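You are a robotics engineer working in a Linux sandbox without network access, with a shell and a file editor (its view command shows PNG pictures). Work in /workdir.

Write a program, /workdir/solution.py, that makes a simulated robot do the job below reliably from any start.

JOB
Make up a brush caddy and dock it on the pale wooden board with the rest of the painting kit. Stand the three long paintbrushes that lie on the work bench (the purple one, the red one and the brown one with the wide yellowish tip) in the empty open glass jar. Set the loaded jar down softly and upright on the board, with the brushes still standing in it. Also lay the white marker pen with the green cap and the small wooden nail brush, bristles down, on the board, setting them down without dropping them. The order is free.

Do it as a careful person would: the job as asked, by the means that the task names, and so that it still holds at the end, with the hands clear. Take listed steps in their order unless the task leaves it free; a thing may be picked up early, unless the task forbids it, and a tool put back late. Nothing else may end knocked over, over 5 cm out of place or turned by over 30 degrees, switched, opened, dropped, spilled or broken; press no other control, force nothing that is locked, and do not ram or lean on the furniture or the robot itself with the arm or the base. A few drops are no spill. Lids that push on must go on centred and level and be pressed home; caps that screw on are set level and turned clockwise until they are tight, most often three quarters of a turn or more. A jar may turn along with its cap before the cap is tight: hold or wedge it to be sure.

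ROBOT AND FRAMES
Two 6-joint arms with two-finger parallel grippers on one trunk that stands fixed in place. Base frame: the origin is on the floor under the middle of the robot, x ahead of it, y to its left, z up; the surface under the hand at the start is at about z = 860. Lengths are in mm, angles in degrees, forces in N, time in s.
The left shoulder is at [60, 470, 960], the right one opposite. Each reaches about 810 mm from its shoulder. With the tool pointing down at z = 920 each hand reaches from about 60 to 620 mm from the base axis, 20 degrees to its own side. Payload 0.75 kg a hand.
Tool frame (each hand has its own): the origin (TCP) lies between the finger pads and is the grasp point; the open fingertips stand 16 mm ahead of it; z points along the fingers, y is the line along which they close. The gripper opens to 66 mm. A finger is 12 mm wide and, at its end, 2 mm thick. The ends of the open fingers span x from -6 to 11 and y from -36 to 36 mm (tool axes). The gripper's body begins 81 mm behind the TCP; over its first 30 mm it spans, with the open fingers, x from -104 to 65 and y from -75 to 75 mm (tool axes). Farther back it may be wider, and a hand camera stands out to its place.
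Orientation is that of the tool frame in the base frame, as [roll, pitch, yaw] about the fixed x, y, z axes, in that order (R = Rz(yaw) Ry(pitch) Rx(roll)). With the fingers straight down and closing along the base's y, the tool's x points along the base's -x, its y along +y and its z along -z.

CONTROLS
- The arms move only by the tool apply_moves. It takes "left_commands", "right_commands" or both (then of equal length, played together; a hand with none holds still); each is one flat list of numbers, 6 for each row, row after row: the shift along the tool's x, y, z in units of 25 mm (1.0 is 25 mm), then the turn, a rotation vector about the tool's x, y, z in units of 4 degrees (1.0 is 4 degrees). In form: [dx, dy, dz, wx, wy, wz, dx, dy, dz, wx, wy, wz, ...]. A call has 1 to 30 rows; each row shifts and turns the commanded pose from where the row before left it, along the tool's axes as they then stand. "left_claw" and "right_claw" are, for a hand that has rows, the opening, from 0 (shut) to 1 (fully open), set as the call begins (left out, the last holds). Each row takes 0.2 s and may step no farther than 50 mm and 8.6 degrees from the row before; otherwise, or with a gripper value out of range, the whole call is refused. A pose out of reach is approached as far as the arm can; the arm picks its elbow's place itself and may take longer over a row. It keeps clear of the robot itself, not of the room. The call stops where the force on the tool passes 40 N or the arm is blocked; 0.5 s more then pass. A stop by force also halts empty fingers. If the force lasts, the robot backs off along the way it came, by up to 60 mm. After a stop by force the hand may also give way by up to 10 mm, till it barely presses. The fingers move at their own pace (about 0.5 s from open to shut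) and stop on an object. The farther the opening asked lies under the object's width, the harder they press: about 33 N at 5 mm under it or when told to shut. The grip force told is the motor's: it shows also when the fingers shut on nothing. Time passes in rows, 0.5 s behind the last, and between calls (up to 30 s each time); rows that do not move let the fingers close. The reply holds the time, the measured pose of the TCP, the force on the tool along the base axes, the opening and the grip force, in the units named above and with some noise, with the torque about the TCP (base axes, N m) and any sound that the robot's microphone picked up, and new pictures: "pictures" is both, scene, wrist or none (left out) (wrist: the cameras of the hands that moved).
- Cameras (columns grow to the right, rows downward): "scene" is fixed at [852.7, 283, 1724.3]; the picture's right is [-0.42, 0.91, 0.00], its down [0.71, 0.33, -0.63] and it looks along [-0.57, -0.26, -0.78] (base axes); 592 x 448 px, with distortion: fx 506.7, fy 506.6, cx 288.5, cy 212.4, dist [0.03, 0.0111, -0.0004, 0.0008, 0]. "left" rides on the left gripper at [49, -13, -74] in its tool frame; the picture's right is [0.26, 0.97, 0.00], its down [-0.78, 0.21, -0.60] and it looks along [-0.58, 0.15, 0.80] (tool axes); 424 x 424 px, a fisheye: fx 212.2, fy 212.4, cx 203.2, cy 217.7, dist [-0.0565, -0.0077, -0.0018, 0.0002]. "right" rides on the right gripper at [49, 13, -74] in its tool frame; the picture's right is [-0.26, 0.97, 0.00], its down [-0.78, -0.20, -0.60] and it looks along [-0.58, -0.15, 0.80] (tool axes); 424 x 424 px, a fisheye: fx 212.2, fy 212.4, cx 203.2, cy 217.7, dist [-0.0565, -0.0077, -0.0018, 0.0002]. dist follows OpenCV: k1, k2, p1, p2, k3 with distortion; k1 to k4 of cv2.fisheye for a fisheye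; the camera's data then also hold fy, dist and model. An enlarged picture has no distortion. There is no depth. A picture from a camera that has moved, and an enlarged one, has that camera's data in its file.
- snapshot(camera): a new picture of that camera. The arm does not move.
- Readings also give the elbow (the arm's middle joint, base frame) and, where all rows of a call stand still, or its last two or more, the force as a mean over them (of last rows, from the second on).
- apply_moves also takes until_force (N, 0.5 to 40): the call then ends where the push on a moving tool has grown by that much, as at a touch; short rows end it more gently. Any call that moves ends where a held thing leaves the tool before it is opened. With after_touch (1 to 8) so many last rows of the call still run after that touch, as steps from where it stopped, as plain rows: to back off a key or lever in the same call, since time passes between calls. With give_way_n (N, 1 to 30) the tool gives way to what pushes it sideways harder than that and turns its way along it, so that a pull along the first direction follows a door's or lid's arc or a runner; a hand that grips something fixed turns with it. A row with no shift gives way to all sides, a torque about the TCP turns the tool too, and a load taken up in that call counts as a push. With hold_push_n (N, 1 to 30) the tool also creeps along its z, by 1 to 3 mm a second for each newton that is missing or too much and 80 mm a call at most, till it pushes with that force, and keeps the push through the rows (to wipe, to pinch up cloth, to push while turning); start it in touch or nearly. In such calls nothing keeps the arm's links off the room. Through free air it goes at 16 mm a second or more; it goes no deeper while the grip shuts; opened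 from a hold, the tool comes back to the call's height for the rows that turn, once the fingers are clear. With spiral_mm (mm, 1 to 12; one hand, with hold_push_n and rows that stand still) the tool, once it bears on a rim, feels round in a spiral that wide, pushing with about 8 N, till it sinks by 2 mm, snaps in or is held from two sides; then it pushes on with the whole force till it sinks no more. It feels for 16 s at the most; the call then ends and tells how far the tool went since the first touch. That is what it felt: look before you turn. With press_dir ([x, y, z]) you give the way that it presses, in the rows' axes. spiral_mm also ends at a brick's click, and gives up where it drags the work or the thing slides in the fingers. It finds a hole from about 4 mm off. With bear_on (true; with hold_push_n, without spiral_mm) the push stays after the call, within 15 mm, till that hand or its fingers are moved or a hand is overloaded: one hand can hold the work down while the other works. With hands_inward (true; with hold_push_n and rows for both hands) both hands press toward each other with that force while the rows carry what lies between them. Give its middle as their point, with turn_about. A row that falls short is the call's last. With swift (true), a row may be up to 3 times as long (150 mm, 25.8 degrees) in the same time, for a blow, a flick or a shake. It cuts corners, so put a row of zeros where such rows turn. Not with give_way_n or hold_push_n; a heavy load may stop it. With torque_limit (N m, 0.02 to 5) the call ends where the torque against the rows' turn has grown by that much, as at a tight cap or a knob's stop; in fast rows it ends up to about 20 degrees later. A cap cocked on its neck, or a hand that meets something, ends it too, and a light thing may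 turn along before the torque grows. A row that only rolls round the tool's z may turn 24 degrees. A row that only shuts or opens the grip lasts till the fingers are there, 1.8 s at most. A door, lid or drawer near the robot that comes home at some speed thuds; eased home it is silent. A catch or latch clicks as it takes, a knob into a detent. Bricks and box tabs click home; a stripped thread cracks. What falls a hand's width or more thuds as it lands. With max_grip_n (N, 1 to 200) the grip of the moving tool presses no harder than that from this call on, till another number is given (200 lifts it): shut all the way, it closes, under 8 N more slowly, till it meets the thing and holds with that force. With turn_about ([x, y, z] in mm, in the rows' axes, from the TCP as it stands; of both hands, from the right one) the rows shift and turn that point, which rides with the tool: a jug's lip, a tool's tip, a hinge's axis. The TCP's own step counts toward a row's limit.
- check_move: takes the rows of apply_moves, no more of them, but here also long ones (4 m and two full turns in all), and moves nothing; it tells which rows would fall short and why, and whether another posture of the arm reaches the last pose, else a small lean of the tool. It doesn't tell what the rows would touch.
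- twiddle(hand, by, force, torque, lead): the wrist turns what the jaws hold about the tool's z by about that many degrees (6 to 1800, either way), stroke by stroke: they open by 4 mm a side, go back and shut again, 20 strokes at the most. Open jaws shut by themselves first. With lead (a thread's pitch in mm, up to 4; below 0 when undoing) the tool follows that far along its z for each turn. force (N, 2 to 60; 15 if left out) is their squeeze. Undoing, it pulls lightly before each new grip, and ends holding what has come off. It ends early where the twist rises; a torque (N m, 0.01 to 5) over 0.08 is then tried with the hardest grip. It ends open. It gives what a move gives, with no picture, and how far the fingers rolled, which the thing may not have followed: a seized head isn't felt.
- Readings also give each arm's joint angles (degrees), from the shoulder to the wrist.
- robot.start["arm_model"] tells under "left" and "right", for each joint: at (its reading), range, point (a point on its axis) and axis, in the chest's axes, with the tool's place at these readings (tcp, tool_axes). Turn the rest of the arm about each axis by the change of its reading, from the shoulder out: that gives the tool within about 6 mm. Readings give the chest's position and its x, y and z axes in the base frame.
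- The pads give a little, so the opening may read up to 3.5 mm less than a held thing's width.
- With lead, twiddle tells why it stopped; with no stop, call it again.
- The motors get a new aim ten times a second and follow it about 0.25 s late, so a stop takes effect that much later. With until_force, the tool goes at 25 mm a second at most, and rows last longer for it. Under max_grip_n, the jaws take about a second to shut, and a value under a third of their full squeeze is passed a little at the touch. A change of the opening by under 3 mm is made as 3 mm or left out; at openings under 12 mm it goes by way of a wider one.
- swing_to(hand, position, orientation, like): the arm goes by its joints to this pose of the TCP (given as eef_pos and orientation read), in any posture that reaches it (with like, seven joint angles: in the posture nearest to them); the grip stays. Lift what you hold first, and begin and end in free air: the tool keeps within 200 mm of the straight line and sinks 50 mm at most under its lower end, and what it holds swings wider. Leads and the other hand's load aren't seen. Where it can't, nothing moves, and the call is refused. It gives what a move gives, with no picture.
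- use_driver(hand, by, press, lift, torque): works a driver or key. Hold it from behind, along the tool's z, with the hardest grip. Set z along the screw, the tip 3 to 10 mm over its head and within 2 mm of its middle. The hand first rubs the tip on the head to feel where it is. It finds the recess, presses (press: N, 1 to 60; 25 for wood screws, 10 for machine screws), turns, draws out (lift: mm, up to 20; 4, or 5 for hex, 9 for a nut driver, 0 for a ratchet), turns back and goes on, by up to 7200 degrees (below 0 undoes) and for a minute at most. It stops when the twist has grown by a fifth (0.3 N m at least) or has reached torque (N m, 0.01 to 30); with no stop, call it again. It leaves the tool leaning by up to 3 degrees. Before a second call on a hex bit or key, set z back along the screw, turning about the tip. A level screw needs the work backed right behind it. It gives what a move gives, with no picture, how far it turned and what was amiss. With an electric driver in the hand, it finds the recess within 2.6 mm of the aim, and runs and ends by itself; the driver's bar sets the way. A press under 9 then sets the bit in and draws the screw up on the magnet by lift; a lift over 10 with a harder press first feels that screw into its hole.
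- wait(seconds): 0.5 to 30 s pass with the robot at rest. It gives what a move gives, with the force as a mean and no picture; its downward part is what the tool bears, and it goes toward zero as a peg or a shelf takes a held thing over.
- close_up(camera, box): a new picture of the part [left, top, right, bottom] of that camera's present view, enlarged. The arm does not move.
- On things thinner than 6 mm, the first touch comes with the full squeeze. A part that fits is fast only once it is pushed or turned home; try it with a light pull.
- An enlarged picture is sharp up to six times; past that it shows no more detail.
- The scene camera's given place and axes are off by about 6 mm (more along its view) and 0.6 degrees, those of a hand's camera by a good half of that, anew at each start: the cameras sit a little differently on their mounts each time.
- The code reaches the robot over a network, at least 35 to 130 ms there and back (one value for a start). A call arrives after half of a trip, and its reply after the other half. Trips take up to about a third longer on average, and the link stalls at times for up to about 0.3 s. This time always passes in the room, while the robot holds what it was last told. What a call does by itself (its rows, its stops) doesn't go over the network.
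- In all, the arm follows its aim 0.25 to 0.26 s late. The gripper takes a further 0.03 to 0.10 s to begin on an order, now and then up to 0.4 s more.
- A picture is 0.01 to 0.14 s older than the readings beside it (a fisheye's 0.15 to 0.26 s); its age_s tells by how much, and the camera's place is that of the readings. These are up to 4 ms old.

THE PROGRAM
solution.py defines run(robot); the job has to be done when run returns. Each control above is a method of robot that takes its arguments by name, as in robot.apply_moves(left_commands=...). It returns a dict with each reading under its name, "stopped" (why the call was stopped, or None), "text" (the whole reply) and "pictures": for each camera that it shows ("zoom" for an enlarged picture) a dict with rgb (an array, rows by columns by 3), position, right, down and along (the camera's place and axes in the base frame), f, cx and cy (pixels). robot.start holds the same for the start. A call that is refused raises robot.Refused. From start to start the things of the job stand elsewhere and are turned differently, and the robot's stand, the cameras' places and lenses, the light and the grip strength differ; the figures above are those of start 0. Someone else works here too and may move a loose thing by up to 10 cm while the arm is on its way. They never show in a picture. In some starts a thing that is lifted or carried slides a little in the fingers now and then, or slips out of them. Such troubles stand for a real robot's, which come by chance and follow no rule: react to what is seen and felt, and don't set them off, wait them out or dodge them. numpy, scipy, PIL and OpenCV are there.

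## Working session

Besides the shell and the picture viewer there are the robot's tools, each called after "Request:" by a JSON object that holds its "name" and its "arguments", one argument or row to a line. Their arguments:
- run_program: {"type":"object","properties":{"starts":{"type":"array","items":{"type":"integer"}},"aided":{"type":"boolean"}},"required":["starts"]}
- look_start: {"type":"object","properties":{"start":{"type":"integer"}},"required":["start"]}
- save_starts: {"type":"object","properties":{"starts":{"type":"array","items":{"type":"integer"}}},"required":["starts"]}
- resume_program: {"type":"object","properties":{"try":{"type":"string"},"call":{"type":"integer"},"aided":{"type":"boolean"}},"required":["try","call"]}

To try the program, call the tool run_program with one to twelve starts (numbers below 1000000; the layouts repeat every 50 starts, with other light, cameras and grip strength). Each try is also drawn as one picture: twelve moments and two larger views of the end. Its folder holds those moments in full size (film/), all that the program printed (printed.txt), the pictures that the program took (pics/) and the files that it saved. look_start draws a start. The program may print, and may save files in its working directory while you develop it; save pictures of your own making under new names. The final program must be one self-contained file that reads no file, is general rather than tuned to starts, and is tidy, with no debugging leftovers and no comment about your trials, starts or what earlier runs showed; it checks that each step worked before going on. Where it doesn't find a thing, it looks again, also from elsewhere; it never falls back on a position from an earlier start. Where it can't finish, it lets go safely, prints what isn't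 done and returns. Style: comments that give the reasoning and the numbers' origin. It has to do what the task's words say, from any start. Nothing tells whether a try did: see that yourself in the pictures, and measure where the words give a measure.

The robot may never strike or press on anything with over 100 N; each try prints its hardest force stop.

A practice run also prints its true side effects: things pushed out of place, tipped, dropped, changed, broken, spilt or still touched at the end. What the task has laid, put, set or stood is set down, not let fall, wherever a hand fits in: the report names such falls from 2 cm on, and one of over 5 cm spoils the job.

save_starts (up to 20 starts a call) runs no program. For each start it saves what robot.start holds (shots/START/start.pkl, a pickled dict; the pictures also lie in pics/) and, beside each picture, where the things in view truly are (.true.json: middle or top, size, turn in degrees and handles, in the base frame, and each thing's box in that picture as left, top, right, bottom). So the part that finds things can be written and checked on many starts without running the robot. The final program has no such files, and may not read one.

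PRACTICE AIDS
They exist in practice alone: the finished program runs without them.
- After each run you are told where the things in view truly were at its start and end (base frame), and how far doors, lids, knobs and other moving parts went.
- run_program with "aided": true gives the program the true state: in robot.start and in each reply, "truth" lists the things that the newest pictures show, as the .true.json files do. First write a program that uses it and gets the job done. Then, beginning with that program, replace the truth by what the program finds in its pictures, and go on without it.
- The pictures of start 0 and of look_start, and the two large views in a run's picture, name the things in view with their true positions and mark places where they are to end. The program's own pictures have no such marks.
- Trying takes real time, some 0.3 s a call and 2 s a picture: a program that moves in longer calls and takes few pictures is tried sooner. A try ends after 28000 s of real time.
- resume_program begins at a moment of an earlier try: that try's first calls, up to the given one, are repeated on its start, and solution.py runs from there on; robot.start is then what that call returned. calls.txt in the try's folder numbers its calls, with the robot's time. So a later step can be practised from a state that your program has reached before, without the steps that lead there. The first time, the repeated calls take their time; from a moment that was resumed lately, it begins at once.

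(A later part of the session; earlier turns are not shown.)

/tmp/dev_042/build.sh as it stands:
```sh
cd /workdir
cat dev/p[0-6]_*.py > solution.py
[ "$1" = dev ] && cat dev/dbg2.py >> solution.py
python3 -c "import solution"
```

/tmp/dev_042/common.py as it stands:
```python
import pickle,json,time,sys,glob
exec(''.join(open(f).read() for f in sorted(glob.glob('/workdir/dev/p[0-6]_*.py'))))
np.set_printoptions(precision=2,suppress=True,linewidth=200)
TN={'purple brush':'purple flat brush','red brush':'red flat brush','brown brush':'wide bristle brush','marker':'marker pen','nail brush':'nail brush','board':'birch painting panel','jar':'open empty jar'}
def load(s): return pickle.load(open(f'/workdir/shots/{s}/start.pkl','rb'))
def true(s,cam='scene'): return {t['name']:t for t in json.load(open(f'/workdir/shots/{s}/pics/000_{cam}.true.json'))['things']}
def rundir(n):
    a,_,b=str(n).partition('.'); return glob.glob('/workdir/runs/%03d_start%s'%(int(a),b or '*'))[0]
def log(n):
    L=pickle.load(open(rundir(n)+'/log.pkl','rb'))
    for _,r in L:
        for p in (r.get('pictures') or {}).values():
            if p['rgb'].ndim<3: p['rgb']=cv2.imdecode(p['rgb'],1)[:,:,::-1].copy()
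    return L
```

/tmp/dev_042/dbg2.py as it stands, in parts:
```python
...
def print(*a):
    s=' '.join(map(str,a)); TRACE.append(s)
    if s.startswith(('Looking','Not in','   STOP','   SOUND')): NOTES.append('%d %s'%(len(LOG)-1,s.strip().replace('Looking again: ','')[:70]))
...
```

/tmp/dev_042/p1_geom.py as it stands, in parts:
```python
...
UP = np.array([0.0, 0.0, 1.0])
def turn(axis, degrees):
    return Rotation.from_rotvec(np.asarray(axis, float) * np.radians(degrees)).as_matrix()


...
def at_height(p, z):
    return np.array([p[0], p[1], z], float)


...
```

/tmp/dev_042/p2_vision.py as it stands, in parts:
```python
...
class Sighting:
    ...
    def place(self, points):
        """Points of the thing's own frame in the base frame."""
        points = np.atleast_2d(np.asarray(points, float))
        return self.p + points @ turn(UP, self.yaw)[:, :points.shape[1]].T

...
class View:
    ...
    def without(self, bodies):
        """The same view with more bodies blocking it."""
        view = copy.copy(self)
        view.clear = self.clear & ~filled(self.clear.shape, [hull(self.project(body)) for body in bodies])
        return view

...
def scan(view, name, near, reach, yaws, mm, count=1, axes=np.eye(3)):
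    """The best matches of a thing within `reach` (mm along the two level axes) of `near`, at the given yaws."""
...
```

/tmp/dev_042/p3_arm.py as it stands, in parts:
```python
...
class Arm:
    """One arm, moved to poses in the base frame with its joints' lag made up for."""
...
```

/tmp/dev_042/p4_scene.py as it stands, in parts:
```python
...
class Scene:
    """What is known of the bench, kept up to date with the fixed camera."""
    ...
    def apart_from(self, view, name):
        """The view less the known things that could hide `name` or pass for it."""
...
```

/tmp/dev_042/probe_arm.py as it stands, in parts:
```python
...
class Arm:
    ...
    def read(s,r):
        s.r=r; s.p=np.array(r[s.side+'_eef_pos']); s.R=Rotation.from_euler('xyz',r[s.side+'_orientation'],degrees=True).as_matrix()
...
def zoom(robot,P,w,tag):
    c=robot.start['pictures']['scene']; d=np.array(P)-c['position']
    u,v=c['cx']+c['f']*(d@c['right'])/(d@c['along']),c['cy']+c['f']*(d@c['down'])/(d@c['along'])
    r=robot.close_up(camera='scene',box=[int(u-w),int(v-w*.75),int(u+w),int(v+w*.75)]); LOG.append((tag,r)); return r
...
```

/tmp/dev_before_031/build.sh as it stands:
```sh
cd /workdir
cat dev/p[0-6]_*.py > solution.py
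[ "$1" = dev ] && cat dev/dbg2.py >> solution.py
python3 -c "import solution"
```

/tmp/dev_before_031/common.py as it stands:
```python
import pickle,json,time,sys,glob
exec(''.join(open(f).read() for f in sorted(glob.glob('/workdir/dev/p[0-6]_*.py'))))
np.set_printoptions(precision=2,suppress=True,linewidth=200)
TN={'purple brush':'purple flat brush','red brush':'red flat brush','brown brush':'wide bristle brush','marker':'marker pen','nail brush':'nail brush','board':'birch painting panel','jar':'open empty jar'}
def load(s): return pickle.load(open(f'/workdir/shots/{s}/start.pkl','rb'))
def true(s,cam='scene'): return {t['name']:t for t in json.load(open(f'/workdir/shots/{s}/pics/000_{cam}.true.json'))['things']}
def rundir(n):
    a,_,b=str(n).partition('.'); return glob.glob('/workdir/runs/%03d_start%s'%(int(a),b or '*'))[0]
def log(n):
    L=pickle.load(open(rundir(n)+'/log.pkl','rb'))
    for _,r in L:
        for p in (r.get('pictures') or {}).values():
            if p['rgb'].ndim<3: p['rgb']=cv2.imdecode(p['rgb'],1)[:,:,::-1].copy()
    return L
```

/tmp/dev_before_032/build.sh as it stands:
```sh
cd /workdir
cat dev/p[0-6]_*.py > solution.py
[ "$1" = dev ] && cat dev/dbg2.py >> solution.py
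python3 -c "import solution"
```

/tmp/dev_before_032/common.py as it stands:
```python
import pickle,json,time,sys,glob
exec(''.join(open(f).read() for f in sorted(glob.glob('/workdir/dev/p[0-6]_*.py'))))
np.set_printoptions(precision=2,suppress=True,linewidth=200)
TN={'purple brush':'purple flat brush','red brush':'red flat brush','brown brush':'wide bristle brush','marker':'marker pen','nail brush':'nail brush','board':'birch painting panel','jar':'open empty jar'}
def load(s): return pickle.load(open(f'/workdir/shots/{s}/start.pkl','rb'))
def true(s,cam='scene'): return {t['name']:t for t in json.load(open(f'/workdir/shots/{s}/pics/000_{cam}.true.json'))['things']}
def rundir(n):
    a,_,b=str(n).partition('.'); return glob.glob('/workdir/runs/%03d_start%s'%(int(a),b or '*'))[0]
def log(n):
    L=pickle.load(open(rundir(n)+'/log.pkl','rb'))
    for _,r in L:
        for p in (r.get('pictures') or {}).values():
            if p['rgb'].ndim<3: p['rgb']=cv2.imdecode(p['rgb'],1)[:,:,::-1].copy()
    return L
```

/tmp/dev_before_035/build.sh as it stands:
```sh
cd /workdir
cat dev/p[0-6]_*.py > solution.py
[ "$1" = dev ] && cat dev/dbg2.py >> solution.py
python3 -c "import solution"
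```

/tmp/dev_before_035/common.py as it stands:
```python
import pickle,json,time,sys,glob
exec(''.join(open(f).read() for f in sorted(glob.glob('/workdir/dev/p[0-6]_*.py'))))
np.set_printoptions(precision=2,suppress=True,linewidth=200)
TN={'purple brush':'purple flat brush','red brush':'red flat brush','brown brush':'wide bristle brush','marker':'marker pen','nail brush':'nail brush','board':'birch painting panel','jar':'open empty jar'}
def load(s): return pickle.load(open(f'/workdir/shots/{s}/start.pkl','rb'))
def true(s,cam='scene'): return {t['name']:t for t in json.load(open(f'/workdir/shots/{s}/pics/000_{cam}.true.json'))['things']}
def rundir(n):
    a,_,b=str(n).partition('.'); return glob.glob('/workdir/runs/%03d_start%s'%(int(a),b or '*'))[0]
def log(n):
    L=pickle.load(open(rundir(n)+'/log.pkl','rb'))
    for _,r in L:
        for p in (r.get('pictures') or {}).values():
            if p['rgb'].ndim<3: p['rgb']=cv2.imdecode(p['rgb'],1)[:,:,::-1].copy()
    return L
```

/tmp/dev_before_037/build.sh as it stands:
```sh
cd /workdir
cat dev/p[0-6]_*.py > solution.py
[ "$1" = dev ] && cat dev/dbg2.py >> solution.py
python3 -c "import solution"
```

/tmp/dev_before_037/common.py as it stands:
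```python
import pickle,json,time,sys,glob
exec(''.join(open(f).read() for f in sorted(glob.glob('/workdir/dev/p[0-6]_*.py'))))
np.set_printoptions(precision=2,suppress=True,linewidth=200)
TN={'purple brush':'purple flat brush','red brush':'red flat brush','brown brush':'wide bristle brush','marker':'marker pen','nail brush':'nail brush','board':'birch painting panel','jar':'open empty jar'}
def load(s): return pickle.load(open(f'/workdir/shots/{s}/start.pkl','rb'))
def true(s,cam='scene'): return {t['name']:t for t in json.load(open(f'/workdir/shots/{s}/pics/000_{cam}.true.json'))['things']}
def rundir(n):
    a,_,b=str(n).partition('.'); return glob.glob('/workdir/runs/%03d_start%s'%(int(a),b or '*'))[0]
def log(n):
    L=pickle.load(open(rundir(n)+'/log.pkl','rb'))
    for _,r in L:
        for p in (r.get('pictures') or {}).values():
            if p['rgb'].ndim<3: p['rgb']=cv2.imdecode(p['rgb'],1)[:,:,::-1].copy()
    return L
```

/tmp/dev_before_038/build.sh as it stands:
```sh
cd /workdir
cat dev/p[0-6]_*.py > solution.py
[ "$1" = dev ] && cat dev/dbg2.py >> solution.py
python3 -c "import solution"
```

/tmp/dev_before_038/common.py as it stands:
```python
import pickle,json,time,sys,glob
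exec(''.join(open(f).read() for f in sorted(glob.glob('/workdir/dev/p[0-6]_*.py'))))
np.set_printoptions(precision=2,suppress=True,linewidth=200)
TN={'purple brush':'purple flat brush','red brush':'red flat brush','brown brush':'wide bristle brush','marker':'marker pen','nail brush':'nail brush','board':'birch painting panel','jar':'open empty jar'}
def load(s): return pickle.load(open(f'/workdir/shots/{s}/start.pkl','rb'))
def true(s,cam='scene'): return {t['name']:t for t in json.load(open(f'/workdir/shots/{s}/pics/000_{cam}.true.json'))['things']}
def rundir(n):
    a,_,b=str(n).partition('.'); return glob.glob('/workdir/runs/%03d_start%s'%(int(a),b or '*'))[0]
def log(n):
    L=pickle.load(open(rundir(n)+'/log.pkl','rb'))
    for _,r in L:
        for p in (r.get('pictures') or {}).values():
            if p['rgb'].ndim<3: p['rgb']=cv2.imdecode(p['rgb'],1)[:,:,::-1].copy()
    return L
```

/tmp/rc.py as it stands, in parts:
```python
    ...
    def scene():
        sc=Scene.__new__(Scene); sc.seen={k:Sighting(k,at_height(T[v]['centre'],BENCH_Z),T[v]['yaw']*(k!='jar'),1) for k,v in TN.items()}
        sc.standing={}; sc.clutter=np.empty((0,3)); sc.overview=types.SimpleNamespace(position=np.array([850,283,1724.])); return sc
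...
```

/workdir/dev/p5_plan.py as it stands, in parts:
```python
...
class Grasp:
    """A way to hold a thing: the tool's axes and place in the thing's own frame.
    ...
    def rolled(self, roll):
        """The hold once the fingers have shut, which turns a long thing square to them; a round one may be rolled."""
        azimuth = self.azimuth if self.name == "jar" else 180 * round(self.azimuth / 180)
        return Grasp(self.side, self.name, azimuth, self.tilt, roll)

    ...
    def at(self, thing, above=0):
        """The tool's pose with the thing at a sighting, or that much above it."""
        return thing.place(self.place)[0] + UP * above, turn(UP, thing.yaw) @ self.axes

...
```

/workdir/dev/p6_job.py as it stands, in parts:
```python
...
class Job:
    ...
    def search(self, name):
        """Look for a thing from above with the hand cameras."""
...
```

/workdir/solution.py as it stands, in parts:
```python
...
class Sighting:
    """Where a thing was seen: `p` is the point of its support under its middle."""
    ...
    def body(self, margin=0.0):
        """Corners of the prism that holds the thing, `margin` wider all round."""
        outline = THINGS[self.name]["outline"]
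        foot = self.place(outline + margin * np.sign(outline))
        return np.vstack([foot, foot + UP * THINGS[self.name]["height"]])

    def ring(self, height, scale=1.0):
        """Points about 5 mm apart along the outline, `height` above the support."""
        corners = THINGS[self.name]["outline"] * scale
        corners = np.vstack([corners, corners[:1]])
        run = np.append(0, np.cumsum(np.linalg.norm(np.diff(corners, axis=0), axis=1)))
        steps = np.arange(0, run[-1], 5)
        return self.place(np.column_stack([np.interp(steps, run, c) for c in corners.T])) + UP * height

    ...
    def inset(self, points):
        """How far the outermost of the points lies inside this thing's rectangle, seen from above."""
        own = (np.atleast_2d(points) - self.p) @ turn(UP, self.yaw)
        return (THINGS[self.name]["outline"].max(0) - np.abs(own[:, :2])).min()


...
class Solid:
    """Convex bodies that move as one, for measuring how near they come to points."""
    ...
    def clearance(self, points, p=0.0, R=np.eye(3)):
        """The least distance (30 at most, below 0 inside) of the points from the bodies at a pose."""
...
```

```bash
cd /workdir && cat dev/dbg2.py; ls runs/052_start*/ | head -12; ls runs | tail -45 | tr '\n' ' '
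```

```text
# ======================= DEV LOGGER =======================
import pickle,time,traceback,builtins
np.set_printoptions(precision=1,suppress=True,linewidth=220)
TN={'purple brush':'purple flat brush','red brush':'red flat brush','brown brush':'wide bristle brush','marker':'marker pen','nail brush':'nail brush','board':'birch painting panel','jar':'open empty jar'}
LOG=[]; TAG=['']; TRUE={}; JOB=[]; TRACE=[]; NOTES=[]
def print(*a):
    s=' '.join(map(str,a)); TRACE.append(s)
    if s.startswith(('Looking','Not in','   STOP','   SOUND')): NOTES.append('%d %s'%(len(LOG)-1,s.strip().replace('Looking again: ','')[:70]))
def _truth(r):
    for t in r.get('truth') or []:
        o=TRUE.get(t['name']); TRUE[t['name']]=t
        if o and 'centre' in t and 'centre' in o:
            d=np.array(t['centre'])-o['centre']; held=[TN[a.held.name] for a in JOB[0].arms.values() if a.held] if JOB else []
            if 'open empty jar' in held: held+=[TN[b] for b in BRUSHES]
            if t['name'] not in held and 'dye' not in t['name'] and (np.linalg.norm(d)>4 or abs(wrap(t.get('yaw',0)-o.get('yaw',0)))>8):
                print('   ~%d'%(len(LOG)-1),t['name'],'by',d,'to',t['centre'],'yaw',o.get('yaw'),t.get('yaw'),'tilt',t.get('tilt'))
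                if np.linalg.norm(d)>25 or t['name'] not in [TN[b] for b in BRUSHES] and np.linalg.norm(d)>8: NOTES.append('~%d %s %s'%(len(LOG)-1,t['name'][:10],d.astype(int)))
        if t['name']=='open empty jar' and t['tilt']>6 and not(o and o['tilt']>6): NOTES.append('%d jar tilt %d'%(len(LOG)-1,t['tilt']))
class Logged:
    def __init__(s,robot): s._r=robot; s.start=robot.start; s.Refused=robot.Refused; LOG.append(('start',robot.start)); _truth(robot.start)
    def __getattr__(s,n):
        f=getattr(s._r,n)
        def g(**k):
            r=f(**k); r['call']=(n,k); LOG.append((TAG[-1],r)); _truth(r)
            if r.get('stopped'): print('   STOP %d'%(len(LOG)-1),r['stopped'])
            snd=[l for l in r.get('text','').split('\n') if 'sound' in l.lower() or 'hear' in l.lower()]
            if snd: print('   SOUND %d'%(len(LOG)-1),snd)
            return r
        return g
def _err(f):
    t=TRUE.get(TN[f.name])
    if not t: return ''
    return 'err %s %.0f'%((f.p-t['centre'])[:2],0 if f.name=='jar' else wrap(f.yaw-t['yaw'],180 if f.name in('board','nail brush') else 360))
def _t(n):
    t=TRUE.get(TN[n]); return t and (t['centre'],t['yaw'],t['tilt'],t.get('foot_top_z'))
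def _fmt(v):
    if isinstance(v,Grasp): return '<%s %s az%d t%d r%d>'%(v.side,v.name,v.azimuth,v.tilt,v.roll)
    if isinstance(v,Sighting): return '<%s %s y%.0f s%.2f %s%s>'%(v.name,v.p,v.yaw,v.score,_err(v),' lead %.2f'%v.lead if v.lead else '')
    if isinstance(v,tuple): return ' '.join(map(_fmt,v))
    if isinstance(v,(float,np.floating)): return '%.2f'%v
    if isinstance(v,list) and v and isinstance(v[0],Sighting): return _fmt(v[0])
    if isinstance(v,(Arm,View,Job,Scene,Planner,dict,list)) or getattr(v,'ndim',0)==2: return ''
    return str(v)
def _wrap(owner,name,pre=False,post=True,only=None,extra=None):
    f=owner.get(name) if isinstance(owner,dict) else getattr(owner,name,None)
    if f is None: return
    def g(*a,**k):
        top=TAG[-1]; show=only is None or top in only
        if pre and show: print('%d'%len(LOG),name,_fmt(a))
        TAG.append(name if pre else top)
        try: r=f(*a,**k)
        finally: TAG.pop()
        if post and show: print('  %d'%(len(LOG)-1),name,'->',_fmt(r),extra(a,r) if extra else '')
        return r
    if isinstance(owner,dict): owner[name]=g
    else: setattr(owner,name,g)
_G=globals()
def _touch(a,r):
    arm=a[0]; s='z %.1f gap %.1f F %s'%(arm.p[2],arm.gap,arm.reply[arm.side+'_force'])
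    if arm.held and TRUE:
        t=_t(arm.held.name); s+=' '+str(t)
        if min(abs(_foot(arm.held.name)-860),abs(_foot(arm.held.name)-878))>2.5: NOTES.append('%d touch %s foot %d'%(len(LOG)-1,arm.held.name,t[3][0]))
    return s
def _foot(n): return _t(n)[0][2]-9 if n=='marker' else _t(n)[3][0]
def _inset(n):
    b=TRUE[TN['board']]; t=TRUE[TN[n]]
    return Sighting('board',b['centre'],b['yaw']).inset(Sighting(n,t['centre'],t['yaw']).ring(0))
def _apart(n,m):
    a,b=(Sighting(k,at_height(TRUE[TN[k]]['centre'],0),TRUE[TN[k]]['yaw']) for k in(n,m))
    return Solid([a.body()]).clearance(b.ring(9))
def _over(a,r):
    if not TRUE: return ''
    arm=a[1]; b=TRUE[TN[arm.held.name]]; h=heading(b['yaw']); c=abs(np.cos(np.radians(b['yaw']-bearing(arm.R[:,2]))))
    lean=np.radians(min(abs(90-b['tilt'])/max(c,0.3),12)); tip=np.array(b['centre'])+THINGS[arm.held.name]['outline'].min(0)[0]*(h*np.sin(lean)+UP*np.cos(lean))
    d=tip-TRUE[TN['jar']]['centre']-UP*43
    if np.hypot(*d[:2])>15 or abs(d[2]-WAY_IN[0][0]+JAR_HEIGHT)>7: NOTES.append('%d tip at %s'%(len(LOG)-1,d.round()))
    return 'true tip rel rim %s'%d
for _n in('calibrate','search','pick','pick_jar','bring_to_board','stand_in_jar','lower_into_jar','set_down'): _wrap(Job,_n,True,False)
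_wrap(Scene,'survey',True,False); _wrap(Scene,'inspect'); _wrap(Scene,'board_moved'); _wrap(Scene,'near_edge'); _wrap(Planner,'in_the_way'); _wrap(Scene,'has_fallen',extra=lambda a,r:_fmt(a[2]))
_wrap(Job,'home_in'); _wrap(_G,'scan',only=['set_down']); _wrap(_G,'refine',only=['pick']); _wrap(_G,'fit_rim',only=['pick_jar','stand_in_jar','set_down']); _wrap(_G,'fit_tip'); _wrap(_G,'fit_fingers'); _wrap(_G,'fit_jar'); _wrap(_G,'fit_load'); _wrap(Job,'load_error')
_wrap(Planner,'roomiest',only=['bring_to_board']); _wrap(Planner,'standing',only=['stand_in_jar']); _wrap(Planner,'cost_after_docking'); _wrap(Planner,'gauging_spot'); _wrap(Job,'gauge'); _wrap(Job,'aim_at_jar',extra=_over)
_wrap(Arm,'touch_down',extra=_touch); _wrap(Scene,'hidden',extra=lambda a,r:a[2].name)
_wrap(Job,'lift',extra=lambda a,r:'gap %.1f'%a[1].gap)
_gr=Arm.grip
def _grip(s,gap,*a,**k):
    _gr(s,gap,*a,**k)
    if gap==0:
        print('  %d grip -> %.1f z %.1f'%(len(LOG)-1,s.gap,s.p[2]))
        if len(LOG)>4 and any(r.get('call',(0,{}))[1].get(s.side+'_claw')==0 for _,r in LOG[-8:-1]): NOTES.append('%d regrip %.0f'%(len(LOG)-1,s.gap))
Arm.grip=_grip
_wrap(Job,'lower_into_jar',extra=lambda a,r:TRUE and str([_t(n) for n in BRUSHES+['jar'] if _t(n)[0][2]>890]))
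_i=Job.__init__
def _init(s,r): _i(s,r); JOB.append(s)
Job.__init__=_init
_run=run
def run(robot):
    t0=time.process_time()
    try: _run(Logged(robot))
    except Exception: builtins.print(traceback.format_exc()[-900:]); print(traceback.format_exc())
    finally:
        end='calls %d cpu %.0f'%(len(LOG),time.process_time()-t0); print('END',end)
        if TRUE:
            for n in TN: print('   ',n,_t(n))
            j=np.array(_t('jar')[0]); bad=[n for n in BRUSHES if np.hypot(*(_t(n)[0]-j)[:2])>45 or abs(_t(n)[3][0]-882)>9 or _t(n)[3][1]<1030]
            bad+=[n for n in LAYOUT if abs(_foot(n)-878)>2 or _inset(n)<-6 or n!='marker' and _t(n)[2]>5]
            end=('BAD %s '%bad if bad else 'OK ')+end+' inset %s apart %s'%([int(_inset(n)) for n in LAYOUT],[int(_apart(*p)) for p in(('marker','nail brush'),('marker','jar'),('nail brush','jar'))])
        builtins.print(end,'|','; '.join(NOTES[:9]))
        open('trace.txt','w').write('\n'.join(TRACE))
        for _,r in LOG:
            for p in (r.get('pictures') or {}).values(): p['rgb']=cv2.imencode('.jpg',np.ascontiguousarray(p['rgb'][:,:,::-1]),[cv2.IMWRITE_JPEG_QUALITY,97,cv2.IMWRITE_JPEG_SAMPLING_FACTOR,cv2.IMWRITE_JPEG_SAMPLING_FACTOR_444])[1]
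        pickle.dump(LOG,open('log.pkl','wb'))
runs/052_start1004/:
calls.txt
film
film.png
log.pkl
pics
printed.txt
solution.py
trace.txt

runs/052_start1006/:
calls.txt
052_start1006 052_start1013 052_start1019 052_start1021 052_start1027 052_start1033 052_start1036 052_start1040 052_start1042 052_start1047 052_start1048 053_start2001 053_start2005 053_start2009 053_start2012 053_start2016 053_start2020 053_start2024 053_start2028 053_start2031 053_start2035 053_start2039 053_start2048 054_start2039 055_start2039 056_start107 056_start2039 056_start289 056_start323 056_start505 056_start589 056_start914 056_start938 057_start3002 057_start3005 057_start3007 057_start3013 057_start3014 057_start3023 057_start3026 057_start3030 057_start3038 057_start3039 057_start3044 057_start3048 
```

```bash
cd /workdir && for f in runs/052_start10{04,13,21}/trace.txt; do echo $f; grep -n -A9 "set_down.*nail" $f | cut -c1-170; done; sh dev/build.sh dev
```

```text
runs/052_start1004/trace.txt
22:31 set_down   <nail brush [369. -48. 878.] y-50 s0.00 err [  4. -10.] 0> [369. -48. 909.] 
23-  31 grip -> 35.0 z 937.3
24-  31 scan -> <board [343.5 -20.5 859.7] y90 s0.33 err [  3.5 -10.5] 0> 
25-  31 load_error -> [ 7.8 11.3  0. ] 
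26-  35 touch_down -> True z 909.7 gap 35.0 F [4.8, 8.5, 11.4] ([359.0, -49.0, 896.0], 129.0, 5, [877.0, 914.0])
27-  36 grip -> 35.0 z 909.7
28-  36 scan -> <board [345.  -19.  859.7] y90 s0.35 err [ 5. -9.] 0> 
29-  36 load_error -> [ 0.  -0.9  0. ] 
30-40 survey 
31-  41 inspect -> <nail brush [369. -47. 878.] y-51 s0.70 err [10.  2.] 0> 
runs/052_start1013/trace.txt
157:161 set_down   <nail brush [435.7  80.2 878. ] y414 s0.00 err [-4.3  4.2] 6> [433.   76.5 908.3] 
158-  161 grip -> 35.6 z 933.2
159-  161 scan -> <board [423.5  60.5 858.8] y98 s0.17 err [ 2.5 26.5] 4> 
160-  161 load_error -> [ -1.4 -18.8   0. ] 
161-  165 touch_down -> True z 903.1 gap 35.6 F [0.9, 1.4, 8.7] ([445.0, 96.0, 895.0], 49.0, 2, [878.0, 913.0])
162-  166 grip -> 35.6 z 903.1
163-  166 scan -> <board [429.5  53.  854.7] y100 s0.09 err [ 8.5 19. ] 6> 
164-  166 load_error -> [0. 0. 0.] 
165-171 survey 
166-  172 inspect -> <nail brush [439.7 100.2 878. ] y412 s0.66 err [-4.3  4.2] 3> 
--
188:183 set_down   <nail brush [435.7  80.2 878. ] y414 s0.00 err [-1.3 -3.8] 3> [436.4  81.1 909.7] 
189-  183 grip -> 34.8 z 935.3
190-  183 scan -> <board [423.5  32.  858.4] y98 s0.26 err [ 2.5 -2. ] 4> 
191-  183 load_error -> [-0.2  8.4  0. ] 
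192-  190 touch_down -> True z 910.2 gap 34.8 F [13.8, -13.4, 7.6] ([438.0, 75.0, 895.0], 51.0, 1, [878.0, 913.0])
193-  191 grip -> 34.8 z 910.2
194-  191 scan -> <board [422.   32.  860.3] y98 s0.33 err [ 1. -2.] 4> 
195-  191 load_error -> [ 2.  -0.3  0. ] 
196-196 survey 
197-  197 inspect -> <nail brush [436.7  82.2 878. ] y411 s0.70 err [-1.3  8.2] 0> 
runs/052_start1021/trace.txt
40:52 set_down   <nail brush [331.4 -53.4 878. ] y127 s0.00 err [ 0.4 -3.4] 1> [331.4 -53.4 909. ] 
41-  52 grip -> 34.9 z 932.7
42-  52 scan -> <board [314.  -17.5 858.5] y87 s0.27 err [-1.  -1.5] 0> 
43-  52 load_error -> [1.7 3.8 0. ] 
44-  57 touch_down -> True z 911.0 gap 34.9 F [2.6, 3.1, 9.0] ([329.0, -51.0, 895.0], 126.0, 0, [878.0, 912.0])
45-  58 grip -> 34.9 z 911.0
46-  58 scan -> <board [314.  -17.5 861. ] y87 s0.32 err [-1.  -1.5] 0> 
47-  58 load_error -> [0.  2.7 0. ] 
48-62 survey 
49-  63 inspect -> <nail brush [330.4 -52.4 878. ] y126 s0.64 err [ 1.4 -1.4] 0> 
```

Request:
{"name": "run_program", "arguments": {
  "starts": [3013],
  "aided": true
}}

```text
start 3013: the program ran to its end; ended at 400 s after 229 calls; force stops 0; side effects: none; picture: runs/058_start3013/film.png
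truly, at the start (base frame, mm): purple flat brush middle [590.0, 203.0, 865.0], turned 5.0 degrees; open empty jar middle [552.0, 59.0, 903.0], turned -39.0 degrees; red flat brush middle [425.0, 397.0, 865.0], turned 155.0 degrees; wide bristle brush middle [495.0, -194.0, 865.0], turned -74.0 degrees; birch painting panel middle [421.0, 34.0, 869.0], turned 94.0 degrees; marker pen middle [308.0, 286.0, 869.0], turned 88.0 degrees; nail brush middle [384.0, -244.0, 877.0], turned 23.0 degrees; recipe card middle [380.0, -730.0, 860.0], its own corners [[338.0, -669.0, 860.0], [347.0, -796.0, 860.0], [422.0, -791.0, 860.0], [413.0, -664.0, 860.0]], 100% lying open; batch stamp middle [530.0, -670.0, 899.0], turned -90.0 degrees
truly, at the end (base frame, mm): purple flat brush middle [474.0, -22.0, 973.0], turned -26.0 degrees; open empty jar middle [451.0, -17.0, 921.0], turned -54.0 degrees; red flat brush middle [467.0, -30.0, 967.0], turned -33.0 degrees; wide bristle brush middle [460.0, -37.0, 972.0], turned -35.0 degrees; birch painting panel middle [421.0, 34.0, 869.0], turned 94.0 degrees; marker pen middle [379.0, 37.0, 887.0], turned 91.0 degrees; nail brush middle [453.0, 68.0, 895.0], turned -129.0 degrees; recipe card middle [380.0, -730.0, 860.0], its own corners [[338.0, -669.0, 860.0], [347.0, -796.0, 860.0], [422.0, -791.0, 860.0], [413.0, -664.0, 860.0]], 100% lying open; weighing dish middle [450.0, 590.0, 875.0], turned -90.0 degrees; batch stamp middle [530.0, -670.0, 899.0], turned -90.0 degrees
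truly, parts that move: right hot plate heat dial turns from 210 (shut) to 0 (open) degrees: 210 at the start, 210 to 210 on the way, 210 at the end
BAD ['nail brush'] calls 230 cpu 62 inset [10, -9, 4] apart [26, 29, 12] | 89 regrip 35; 95 regrip 35; ~103 wide brist [-60  -6   0]; ~104 wide brist [-37  -4   0]; 105 the brown brush is not where it was; 158 regrip 55
```

```bash
cd /workdir && sh dev/build.sh; grep -n -B22 -A12 "set_down.*nail" runs/058_start3013/trace.txt | cut -c1-170; grep -n "inspect -> <board\|inspect -> <nail\|inspect -> <marker" runs/058_start3013/trace.txt | cut -c1-140
```

```text
49-  71 hidden -> False jar
50-  71 fit_rim -> <jar [550.8  64.  860. ] y0 s0.58 err [-1.2  5. ] 0> 
51-  71 fit_tip -> [-0.6 -1.5  0. ] 1.00 
52-  71 aim_at_jar ->  true tip rel rim [-5.2 -0.9 14.7]
53-72 lower_into_jar   
54-  75 lower_into_jar -> None [([572.0, 55.0, 949.0], -14.0, 64, [861.0, 1036.0]), ([552.0, 59.0, 903.0], -39.0, 0, [860.0, 946.0])]
55-77 survey 
56-  77 has_fallen -> False <red brush [670.5  -1.5 860. ] y253 s0.39 err [ 98.5 -56.5] -93 lead 0.28>
57-  77 has_fallen -> False <red brush [630. 277. 860.] y2 s0.35 err [ 58. 222.] 16 lead 0.46>
58-  77 has_fallen -> False <red brush [706.5  40.5 860. ] y210 s0.17 err [134.5 -14.5] -136 lead 0.10>
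59-  77 has_fallen -> False <red brush [707.5  62.5 860. ] y15 s0.16 err [135.5   7.5] 29 lead 0.04>
60-  77 in_the_way -> None 
61-  77 cost_after_docking -> 81.62 
62-78 pick   <right nail brush az-16 t-40 r0>
63-  79 home_in -> <nail brush [ 387.7 -252.1  860. ] y24 s0.80 err [ 3.7 -8.1] 1> 
64-  80 home_in -> <nail brush [ 391.3 -252.7  860. ] y21 s0.77 err [ 7.3 -8.7] -2> 
65-   ~83 nail brush by [-4. -4.  0.] to [380.0, -248.0, 877.0] yaw 22.0 1.0 tilt 1
66-  83 grip -> 35.4 z 887.8
67-  84 lift -> None gap 35.4
68-85 bring_to_board   <right nail brush az-16 t-40 r0> 
69-  84 roomiest -> 12.17 <nail brush [437.2  75.7 878. ] y234 s0.00 err [ 58.2 325.7] 53> 
70-  88 board_moved -> False 
71:89 set_down   <nail brush [437.2  75.7 878. ] y234 s0.00 err [-9.8 -1.3] 3> [434.5  72.  905.8] 
72-  89 grip -> 35.4 z 927.8
73-  89 scan -> <board [430.5  23.5 856.2] y100 s0.20 err [  9.5 -10.5] 6> 
74-  89 load_error -> [-5.5 12.3  0. ] 
75-  94 touch_down -> True z 903.9 gap 35.2 F [2.2, 2.6, 8.4] ([456.0, 66.0, 897.0], -130.0, 8, [877.0, 916.0])
76-  95 grip -> 35.2 z 903.8
77-  95 scan -> <board [429.   20.5 855.4] y100 s0.14 err [  8.  -13.5] 6> 
78-  95 load_error -> [0. 0. 0.] 
79-100 survey 
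80-  101 inspect -> <nail brush [443.2  65.7 878. ] y228 s0.67 err [-9.8 -2.3] -3> 
81-  101 has_fallen -> False <red brush [670.5  -1.5 860. ] y253 s0.39 err [ 98.5 -56.5] -93 lead 0.29>
82-  101 has_fallen -> False <red brush [630. 277. 860.] y2 s0.35 err [ 58. 222.] 16 lead 0.46>
83-  101 has_fallen -> False <red brush [706.5  40.5 860. ] y211 s0.19 err [134.5 -14.5] -135 lead 0.12>
5:  12 inspect -> <board [420.   38.5 860. ] y94 s0.86 err [-1.   4.5] 0> 
7:  14 inspect -> <nail brush [ 385. -238.  860.] y23 s0.91 err [1. 6.] 0> 
8:  15 inspect -> <marker [304. 290. 860.] y89 s0.88 err [-4.  4.] 1> 
31:  46 inspect -> <marker [377.1  41.4 878. ] y92 s0.74 err [-1.9  3.4] 1> 
80:  101 inspect -> <nail brush [443.2  65.7 878. ] y228 s0.67 err [-9.8 -2.3] -3> 
```

```bash
cd /workdir && cmp solution.py /tmp/solution_056.py && python - <<'E'
import sys; sys.path.insert(0,'dev')
from common import *
D={3039:((309,-10,-180),(351,-31,0),(311,31,0),(266,-30,43)),
3005:((319,-83,-66),(353,-114,0),(277,-101,115),(321,-25,-107)),
3038:((389,-123,177),(438,-104,0),(375,-164,176),(352,-104,-45)),
3007:((358,9,86),(380,53,0),(311,12,90),(371,-25,-50)),
3013:((421,34,94),(455,-18,0),(382,23,-89),(456,58,-129)),
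3048:((331,-9,-94),(361,35,0),(288,-4,86),(347,-46,-51)),
3002:((283,-48,-104),(316,-8,0),(238,-43,78),(291,-86,117)),
3014:((326,-36,-103),(356,7,0),(279,-18,78),(334,-76,-62)),
3023:((262,-6,-68),(300,-42,0),(218,-22,111),(268,34,-109)),
3030:((277,0,-93),(307,33,0),(251,1,82),(293,-37,-53)),
3044:((326,-58,-21),(359,-93,0),(342,-13,155),(283,-53,-161)),
3026:((340,-10,-90),(364,36,0),(295,-11,91),(358,-49,-51))}
for s,(b,j,m,n) in D.items():
    S=lambda k,v:Sighting(k,(v[0],v[1],0),v[2])
    B=S('board',b); T=[S('jar',j),S('marker',m),S('nail brush',n)]
    print(s,'outline inset',[int(B.inset(t.ring(0))) for t in T],'centre inset',[int(B.inset(t.p)) for t in T],'apart',[int(Solid([a.body()]).clearance(c.ring(9))) for a,c in((T[1],T[2]),(T[1],T[0]),(T[2],T[0]))])
E
grep -h "inset" runs/05[26]_*/printed.txt | cut -c1-90
```

```text
3039 outline inset [10, 14, 4] centre inset [44, 24, 45] apart [11, 19, 12]
3005 outline inset [13, 9, -4] centre inset [46, 19, 37] apart [24, 22, 18]
3038 outline inset [8, 10, 7] centre inset [42, 23, 47] apart [9, 21, 14]
3007 outline inset [11, 4, 8] centre inset [44, 17, 49] apart [11, 26, 10]
3013 outline inset [1, 12, -11] centre inset [34, 25, 28] apart [26, 29, 3]
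3048 outline inset [4, 12, 5] centre inset [38, 21, 46] apart [12, 28, 14]
3002 outline inset [9, 8, 8] centre inset [42, 20, 48] apart [13, 27, 12]
3014 outline inset [8, 4, 8] centre inset [41, 15, 48] apart [18, 28, 12]
3023 outline inset [8, 8, 4] centre inset [42, 18, 44] apart [17, 26, 11]
3030 outline inset [3, 21, 7] centre inset [36, 38, 47] apart [-3, 8, 4]
3044 outline inset [10, 3, 5] centre inset [44, 17, 48] apart [12, 24, 17]
3026 outline inset [7, 9, 7] centre inset [40, 20, 47] apart [14, 27, 14]
OK calls 208 cpu 59 inset [0, 7, 10] apart [19, 18, 12] | 31 regrip 35; 36 regrip 35; 67 t
OK calls 198 cpu 46 inset [3, 12, 8] apart [11, 30, 11] | 58 regrip 35; 63 regrip 35; 120 
OK calls 225 cpu 69 inset [8, 4, 9] apart [12, 26, 12] | ~76 nail brush [22 84  0]; 77 the
OK calls 201 cpu 46 inset [7, 7, 7] apart [9, 7, 13] | 64 regrip 35; 69 regrip 35; 183 reg
OK calls 192 cpu 48 inset [7, 10, 6] apart [13, 26, 13] | 52 regrip 35; 58 regrip 35; ~125
OK calls 185 cpu 48 inset [2, 5, 12] apart [14, 29, 14] | 56 regrip 35; 61 regrip 35; 119 
OK calls 212 cpu 50 inset [13, 4, 11] apart [10, 16, 15] | 62 regrip 35; 67 regrip 35
OK calls 216 cpu 56 inset [8, 1, 9] apart [24, 21, 15] | 51 regrip 35; 56 regrip 35; 103 r
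OK calls 196 cpu 46 inset [7, 9, 7] apart [14, 30, 12] | 54 regrip 35; 60 regrip 35
OK calls 207 cpu 45 inset [4, 6, 9] apart [17, 18, 14] | 61 regrip 35; 66 regrip 35
OK calls 204 cpu 56 inset [10, 2, 8] apart [12, 15, 17] | ~48 nail brush [68 -4  0]; 48 th
OK calls 192 cpu 52 inset [12, 5, 12] apart [13, 18, 11] | ~20 marker pen [ 13 -48   0]; 2
OK calls 216 cpu 56 inset [8, 0, 10] apart [17, 21, 19] | 63 regrip 35; 143 the purple bru
OK calls 231 cpu 62 inset [9, 9, 10] apart [8, 24, 14] | ~46 nail brush [ 43 -58   0]; 46 
OK calls 214 cpu 54 inset [14, 10, 8] apart [7, 21, 11] | 53 regrip 35; 58 regrip 35
OK calls 194 cpu 50 inset [9, 0, 4] apart [21, 26, 14] | ~20 marker pen [14 61  0]; 20 the
OK calls 194 cpu 48 inset [7, 7, 10] apart [10, 25, 13] | 60 regrip 35; 67 regrip 35
OK calls 248 cpu 56 inset [10, 4, 12] apart [14, 19, 14] | 64 regrip 35; 210 tip at [ 4. -
OK calls 210 cpu 59 inset [8, 6, 12] apart [16, 25, 11] | 58 regrip 35; 63 regrip 35
OK calls 219 cpu 54 inset [11, 2, 0] apart [2, 20, 20] | 63 regrip 35
```

```bash
cd /workdir && sed -n '/^def scan/,/^def [a-z_]*(.*/p' solution.py | head -50; sed -n '/^def templates/,/^def scan/p' solution.py | head -70; python - <<'E'
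import cv2,glob,numpy as np
ims=[]
for s in (3030,3013,3005,3002):
    f=sorted(glob.glob(f'runs/057_start{s}/pics/*zoom.png'))[-1]
    im=cv2.imread(f); cv2.putText(im,str(s),(3,15),0,0.55,(0,255,255),1); ims.append(cv2.resize(im,(592,448)))
cv2.imwrite('view/a.png',np.vstack([np.hstack(ims[:2]),np.hstack(ims[2:])]))
E
```

```text
def scan(view, name, near, reach, yaws, mm, count=1, axes=np.eye(3)):
    """The best matches of a thing within `reach` (mm along the two level axes) of `near`, at the given yaws."""
    kind = THINGS[name]
    sheet = Sheet(view, near + UP * kind["level"], 1.25 * kind["outline"].max() + 1.5 * kind["level"] + 15, mm, axes)
    stencils = [stencil_of(sheet, Sighting(name, near, yaw)) for yaw in yaws]
    if wood_on_wood(Sighting(name, near)):
        scores, which = sheet.scores(stencils, reach, lambda points: wood_edges(view, points, mm))
    else:
        scores, which = sheet.scores(stencils, reach, lambda points: cue_map(kind["cue"], view, points, mm))
    found = []
    for _ in range(count):
        at, shift = sheet.peak(scores)
        found.append(Sighting(name, near + shift, yaws[which[at]], scores[at]))
        # Rule out this match, and the same streak matched farther along itself.
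        zone = rod((-150, 22), (150, 22)) if name in BRUSHES else circle(35)
        gone = (found[-1].place(zone) - near) @ axes[:, :2] / mm + np.array(scores.shape[::-1]) // 2
        scores[filled(scores.shape, [gone]) > 0] = -1
    return found


def fit_rim(view, jar, reach):
```

View /workdir/view/a.png

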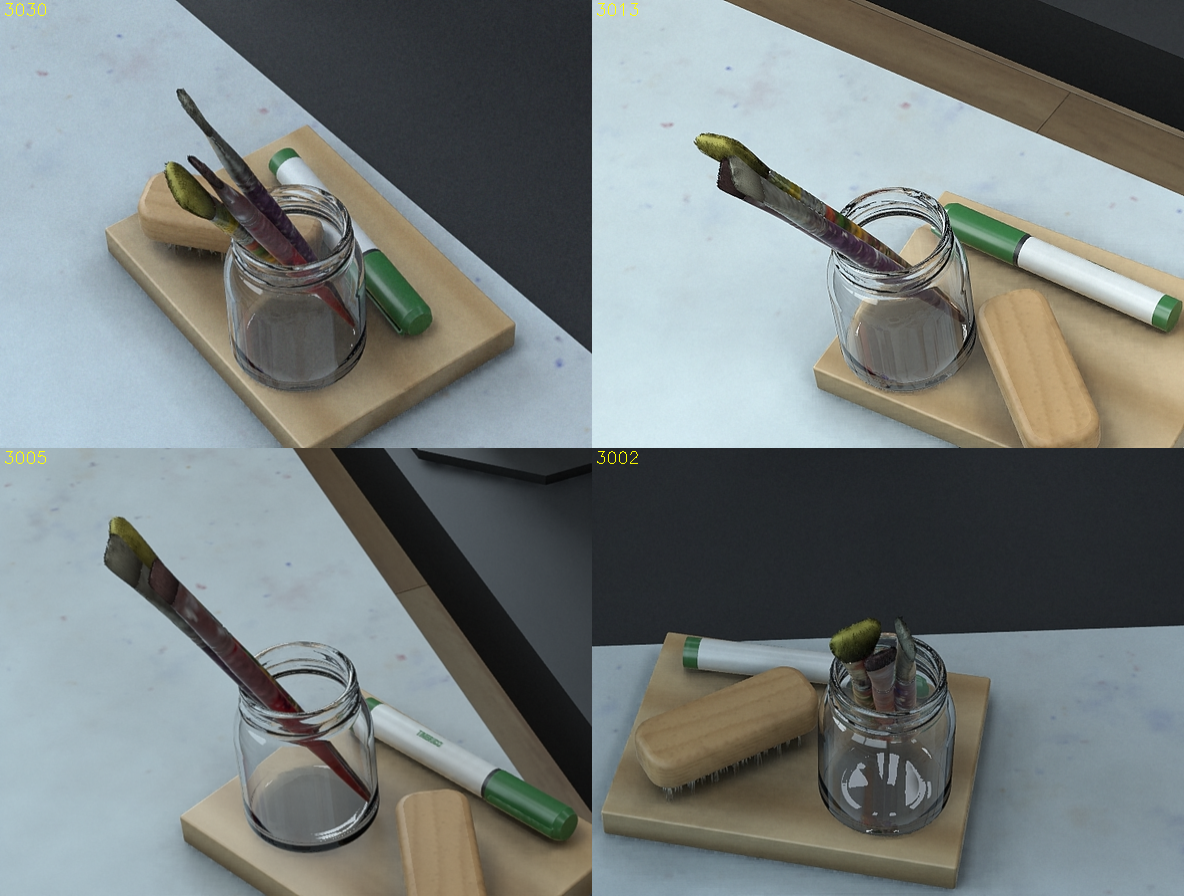

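```bash
cd /workdir && cat > /tmp/nb.py <<'E'
import sys,re; sys.path.insert(0,'/workdir/dev')
from common import *
def num(s): return np.array([float(v) for v in s.split()])
cases=[]
for d in sorted(glob.glob('/workdir/runs/05[2468]_*')+glob.glob('/workdir/runs/04[6-9]_*')+glob.glob('/workdir/runs/05[01]_*')):
    try: T=open(d+'/trace.txt').read().split('\n')
    except: continue
    if not any('scan -> <board' in l for l in T): continue
    L=pickle.load(open(d+'/log.pkl','rb'))
    seen={}; g=spot=None; k=0
    for l in T:
        m=re.search(r'inspect -> <(board|marker|jar|nail brush) \[(.*?)\] y(-?\d+)',l)
        if m: seen[m[1]]=Sighting(m[1],num(m[2]),float(m[3]))
        m=re.search(r'bring_to_board +<(\w+) nail brush az(-?\d+) t(-?\d+)',l)
        if m: g=Grasp(m[1],'nail brush',int(m[2]),int(m[3])).rolled(0)
        m=re.search(r'set_down +<nail brush \[(.*?)\] y(-?\d+).*?> \[(.*?)\]',l)
        if m: spot=Sighting('nail brush',num(m[1]),float(m[2])); pz=num(m[3])[2]; k=0
        m=re.match(r' +(\d+) scan -> <board',l)
        if m and spot is not None:
            r=L[int(m[1])][1]
            if g.side not in (r.get('pictures') or {}): continue
            tr={t['name']:t for t in r['truth']}
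            if TN['board'] not in tr or TN['nail brush'] not in tr: continue
            for rr in (r,L[0][1]):
                p=rr['pictures'][g.side]
                if p['rgb'].ndim<3: p['rgb']=cv2.imdecode(p['rgb'],1)[:,:,::-1].copy()
            class Rb: start=L[0][1]
            arm=Arm(Rb,g.side); arm.read(r); arm.robot=None
            arm.reply={kk:v for kk,v in r.items() if kk!='truth'}
            cases.append(dict(run=d.split('/')[-1],k=k,arm=arm.__dict__,g=(g.side,g.name,g.azimuth,g.tilt),spot=(spot.p,spot.yaw),height=0 if k else arm.p[2]-pz,
                 seen={n:(v.p,v.yaw) for n,v in seen.items() if n!='nail brush'},tb=tr[TN['board']],tn=tr[TN['nail brush']])); k+=1
pickle.dump(cases,open('/tmp/nb.pkl','wb')); print(len(cases))
E
python /tmp/nb.py
cat > /tmp/nb2.py <<'E'
import sys,re; sys.path.insert(0,'/workdir/dev')
from common import *
C=pickle.load(open('/tmp/nb.pkl','rb'))
def setup(c):
    arm=Arm.__new__(Arm); arm.__dict__.update(c['arm']); arm.held=Grasp(*c['g'])
    sc=Scene.__new__(Scene); sc.seen={n:Sighting(n,*v) for n,v in c['seen'].items()}; sc.standing={}
    spot=Sighting('nail brush',*c['spot']); b=sc.seen['board']
    ty=c['tb']['yaw']; ty+=180*round((b.yaw-ty)/180)
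    true=at_height(b.place((np.array(c['tn']['centre'])-c['tb']['centre'])@turn(UP,ty))[0]-spot.p,0)
    return arm,sc,spot,true
def old(arm,scene,spot,height,yaws=np.arange(-6,7,2)):
    believed=Sighting(spot.name, spot.p + UP * height, spot.yaw)
    board, held = scene.seen["board"], Sighting(spot.name, spot.p + arm.p - arm.held.at(spot)[0], spot.yaw)
    view = scene.apart_from(arm.view(), "board").without([held.body(5)])
    fit = scan(view, "board", board.p + UP * (held.p - believed.p), 35, board.yaw + yaws, 1.5)[0]
    return at_height(board.place((held.p - fit.p) @ turn(UP, fit.yaw))[0] - spot.p, 0),fit.score
if __name__=='__main__':
  for c in C:
    arm,sc,spot,true=setup(c)
    e,s=old(arm,sc,spot,c['height']); e2,s2=old(arm,sc,spot,c['height'],np.arange(-12,13,2))
    print(c['run'],c['k'],c['g'][0][0],c['g'][3],'true',true[:2].round(),'old',(e-true)[:2].round(),'%.2f'%s,'wide',(e2-true)[:2].round(),'%.2f'%s2)
E
python /tmp/nb2.py
```

```text
44
052_start1004 0 r 0 true [ 7. 10.] old [1. 1.] 0.33 wide [1. 1.] 0.33
052_start1004 1 r 0 true [ 1. -1.] old [-1.  0.] 0.35 wide [-1.  0.] 0.35
052_start1006 0 r 0 true [-3. -6.] old [ 3. -1.] 0.27 wide [ 3. -1.] 0.27
052_start1006 1 r 0 true [-3.  1.] old [ 3. -1.] 0.31 wide [ 3. -1.] 0.31
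052_start1013 0 r -40 true [4. 3.] old [ -6. -17.] 0.16 wide [ -6. -17.] 0.16
052_start1013 1 r -40 true [ 9. 23.] old [ -9. -14.] 0.09 wide [-2.  4.] 0.12
052_start1013 0 l -10 true [ 1. 11.] old [-1. -2.] 0.26 wide [-1. -2.] 0.26
052_start1013 1 l -10 true [2. 2.] old [ 0. -2.] 0.32 wide [ 0. -2.] 0.32
052_start1019 0 r 0 true [-10.  -8.] old [0. 0.] 0.41 wide [0. 0.] 0.41
052_start1019 1 r 0 true [-2. -4.] old [-2.  3.] 0.36 wide [-2.  3.] 0.36
052_start1021 0 r 0 true [0. 5.] old [ 2. -1.] 0.27 wide [ 2. -1.] 0.27
052_start1021 1 r 0 true [-2.  4.] old [ 2. -1.] 0.32 wide [ 2. -1.] 0.32
052_start1027 0 r 0 true [-11.  -7.] old [-2.  2.] 0.17 wide [-2.  2.] 0.17
052_start1027 1 r 0 true [-3. -2.] old [-1.  2.] 0.22 wide [-1.  2.] 0.22
052_start1033 0 r 0 true [-9. -6.] old [ 0. -0.] 0.28 wide [ 0. -0.] 0.28
052_start1033 1 r 0 true [-4. -4.] old [ 1. -1.] 0.28 wide [ 1. -1.] 0.28
052_start1036 0 r -30 true [ 5. -6.] old [-6. 10.] 0.32 wide [-6. 10.] 0.32
052_start1036 1 r -30 true [ 6. -7.] old [-6.  8.] 0.34 wide [-6.  8.] 0.34
052_start1040 0 r 0 true [-4. -1.] old [ 2. -6.] 0.18 wide [ 2. -6.] 0.18
052_start1040 1 r 0 true [-4.  5.] old [-1.  0.] 0.22 wide [-1.  0.] 0.22
052_start1042 0 r 0 true [-3. -2.] old [-1.  1.] 0.28 wide [-1.  1.] 0.28
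052_start1042 1 r 0 true [-1. -2.] old [-1.  2.] 0.27 wide [-1.  2.] 0.27
052_start1047 0 r 30 true [-9. -7.] old [ 2. -1.] 0.24 wide [ 2. -1.] 0.24
052_start1047 1 r 30 true [-3.  4.] old [ 1. -0.] 0.20 wide [ 1. -0.] 0.20
052_start1048 0 r 0 true [1. 1.] old [-1.  4.] 0.30 wide [-1.  4.] 0.30
052_start1048 1 r 0 true [ 1. -3.] old [-1.  3.] 0.28 wide [-1.  3.] 0.28
056_start107 0 r 0 true [ 4. -8.] old [ 3. -5.] 0.15 wide [ 3. -5.] 0.15
056_start107 1 r 0 true [ 7. -8.] old [ 0. -7.] 0.14 wide [ 0. -7.] 0.14
056_start2039 0 r 0 true [5. 4.] old [5. 0.] 0.29 wide [5. 0.] 0.29
056_start2039 1 r 0 true [-1.  6.] old [ 4. -1.] 0.26 wide [ 4. -1.] 0.26
056_start289 0 r 0 true [12.  0.] old [ 2. -4.] 0.19 wide [ 2. -4.] 0.19
056_start289 1 r 0 true [5. 5.] old [-2. -4.] 0.19 wide [-2. -4.] 0.19
056_start323 0 r -10 true [-5. -5.] old [-9. -1.] 0.39 wide [-9. -1.] 0.39
056_start323 1 r -10 true [7. 0.] old [-7.  1.] 0.28 wide [-7.  1.] 0.28
056_start505 0 r 0 true [ 4. 11.] old [-1.  1.] 0.32 wide [-1.  1.] 0.32
056_start505 1 r 0 true [-1.  1.] old [-2.  4.] 0.24 wide [-2.  4.] 0.24
056_start589 0 r 0 true [ 6. -6.] old [6. 1.] 0.24 wide [6. 1.] 0.24
056_start589 1 r 0 true [ 3. -1.] old [3. 1.] 0.27 wide [3. 1.] 0.27
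056_start914 0 r 0 true [-6. -6.] old [-1.  1.] 0.29 wide [-1.  1.] 0.29
056_start914 1 r 0 true [ 0. -3.] old [ 1. -0.] 0.29 wide [ 1. -0.] 0.29
056_start938 0 r 0 true [ 4. 12.] old [2. 1.] 0.24 wide [2. 1.] 0.24
056_start938 1 r 0 true [5. 7.] old [1. 0.] 0.28 wide [1. 0.] 0.28
058_start3013 0 r -40 true [9. 6.] old [-13.   6.] 0.21 wide [-13.   6.] 0.21
058_start3013 1 r -40 true [18. -5.] old [-16.  10.] 0.14 wide [-14.   9.] 0.18
```

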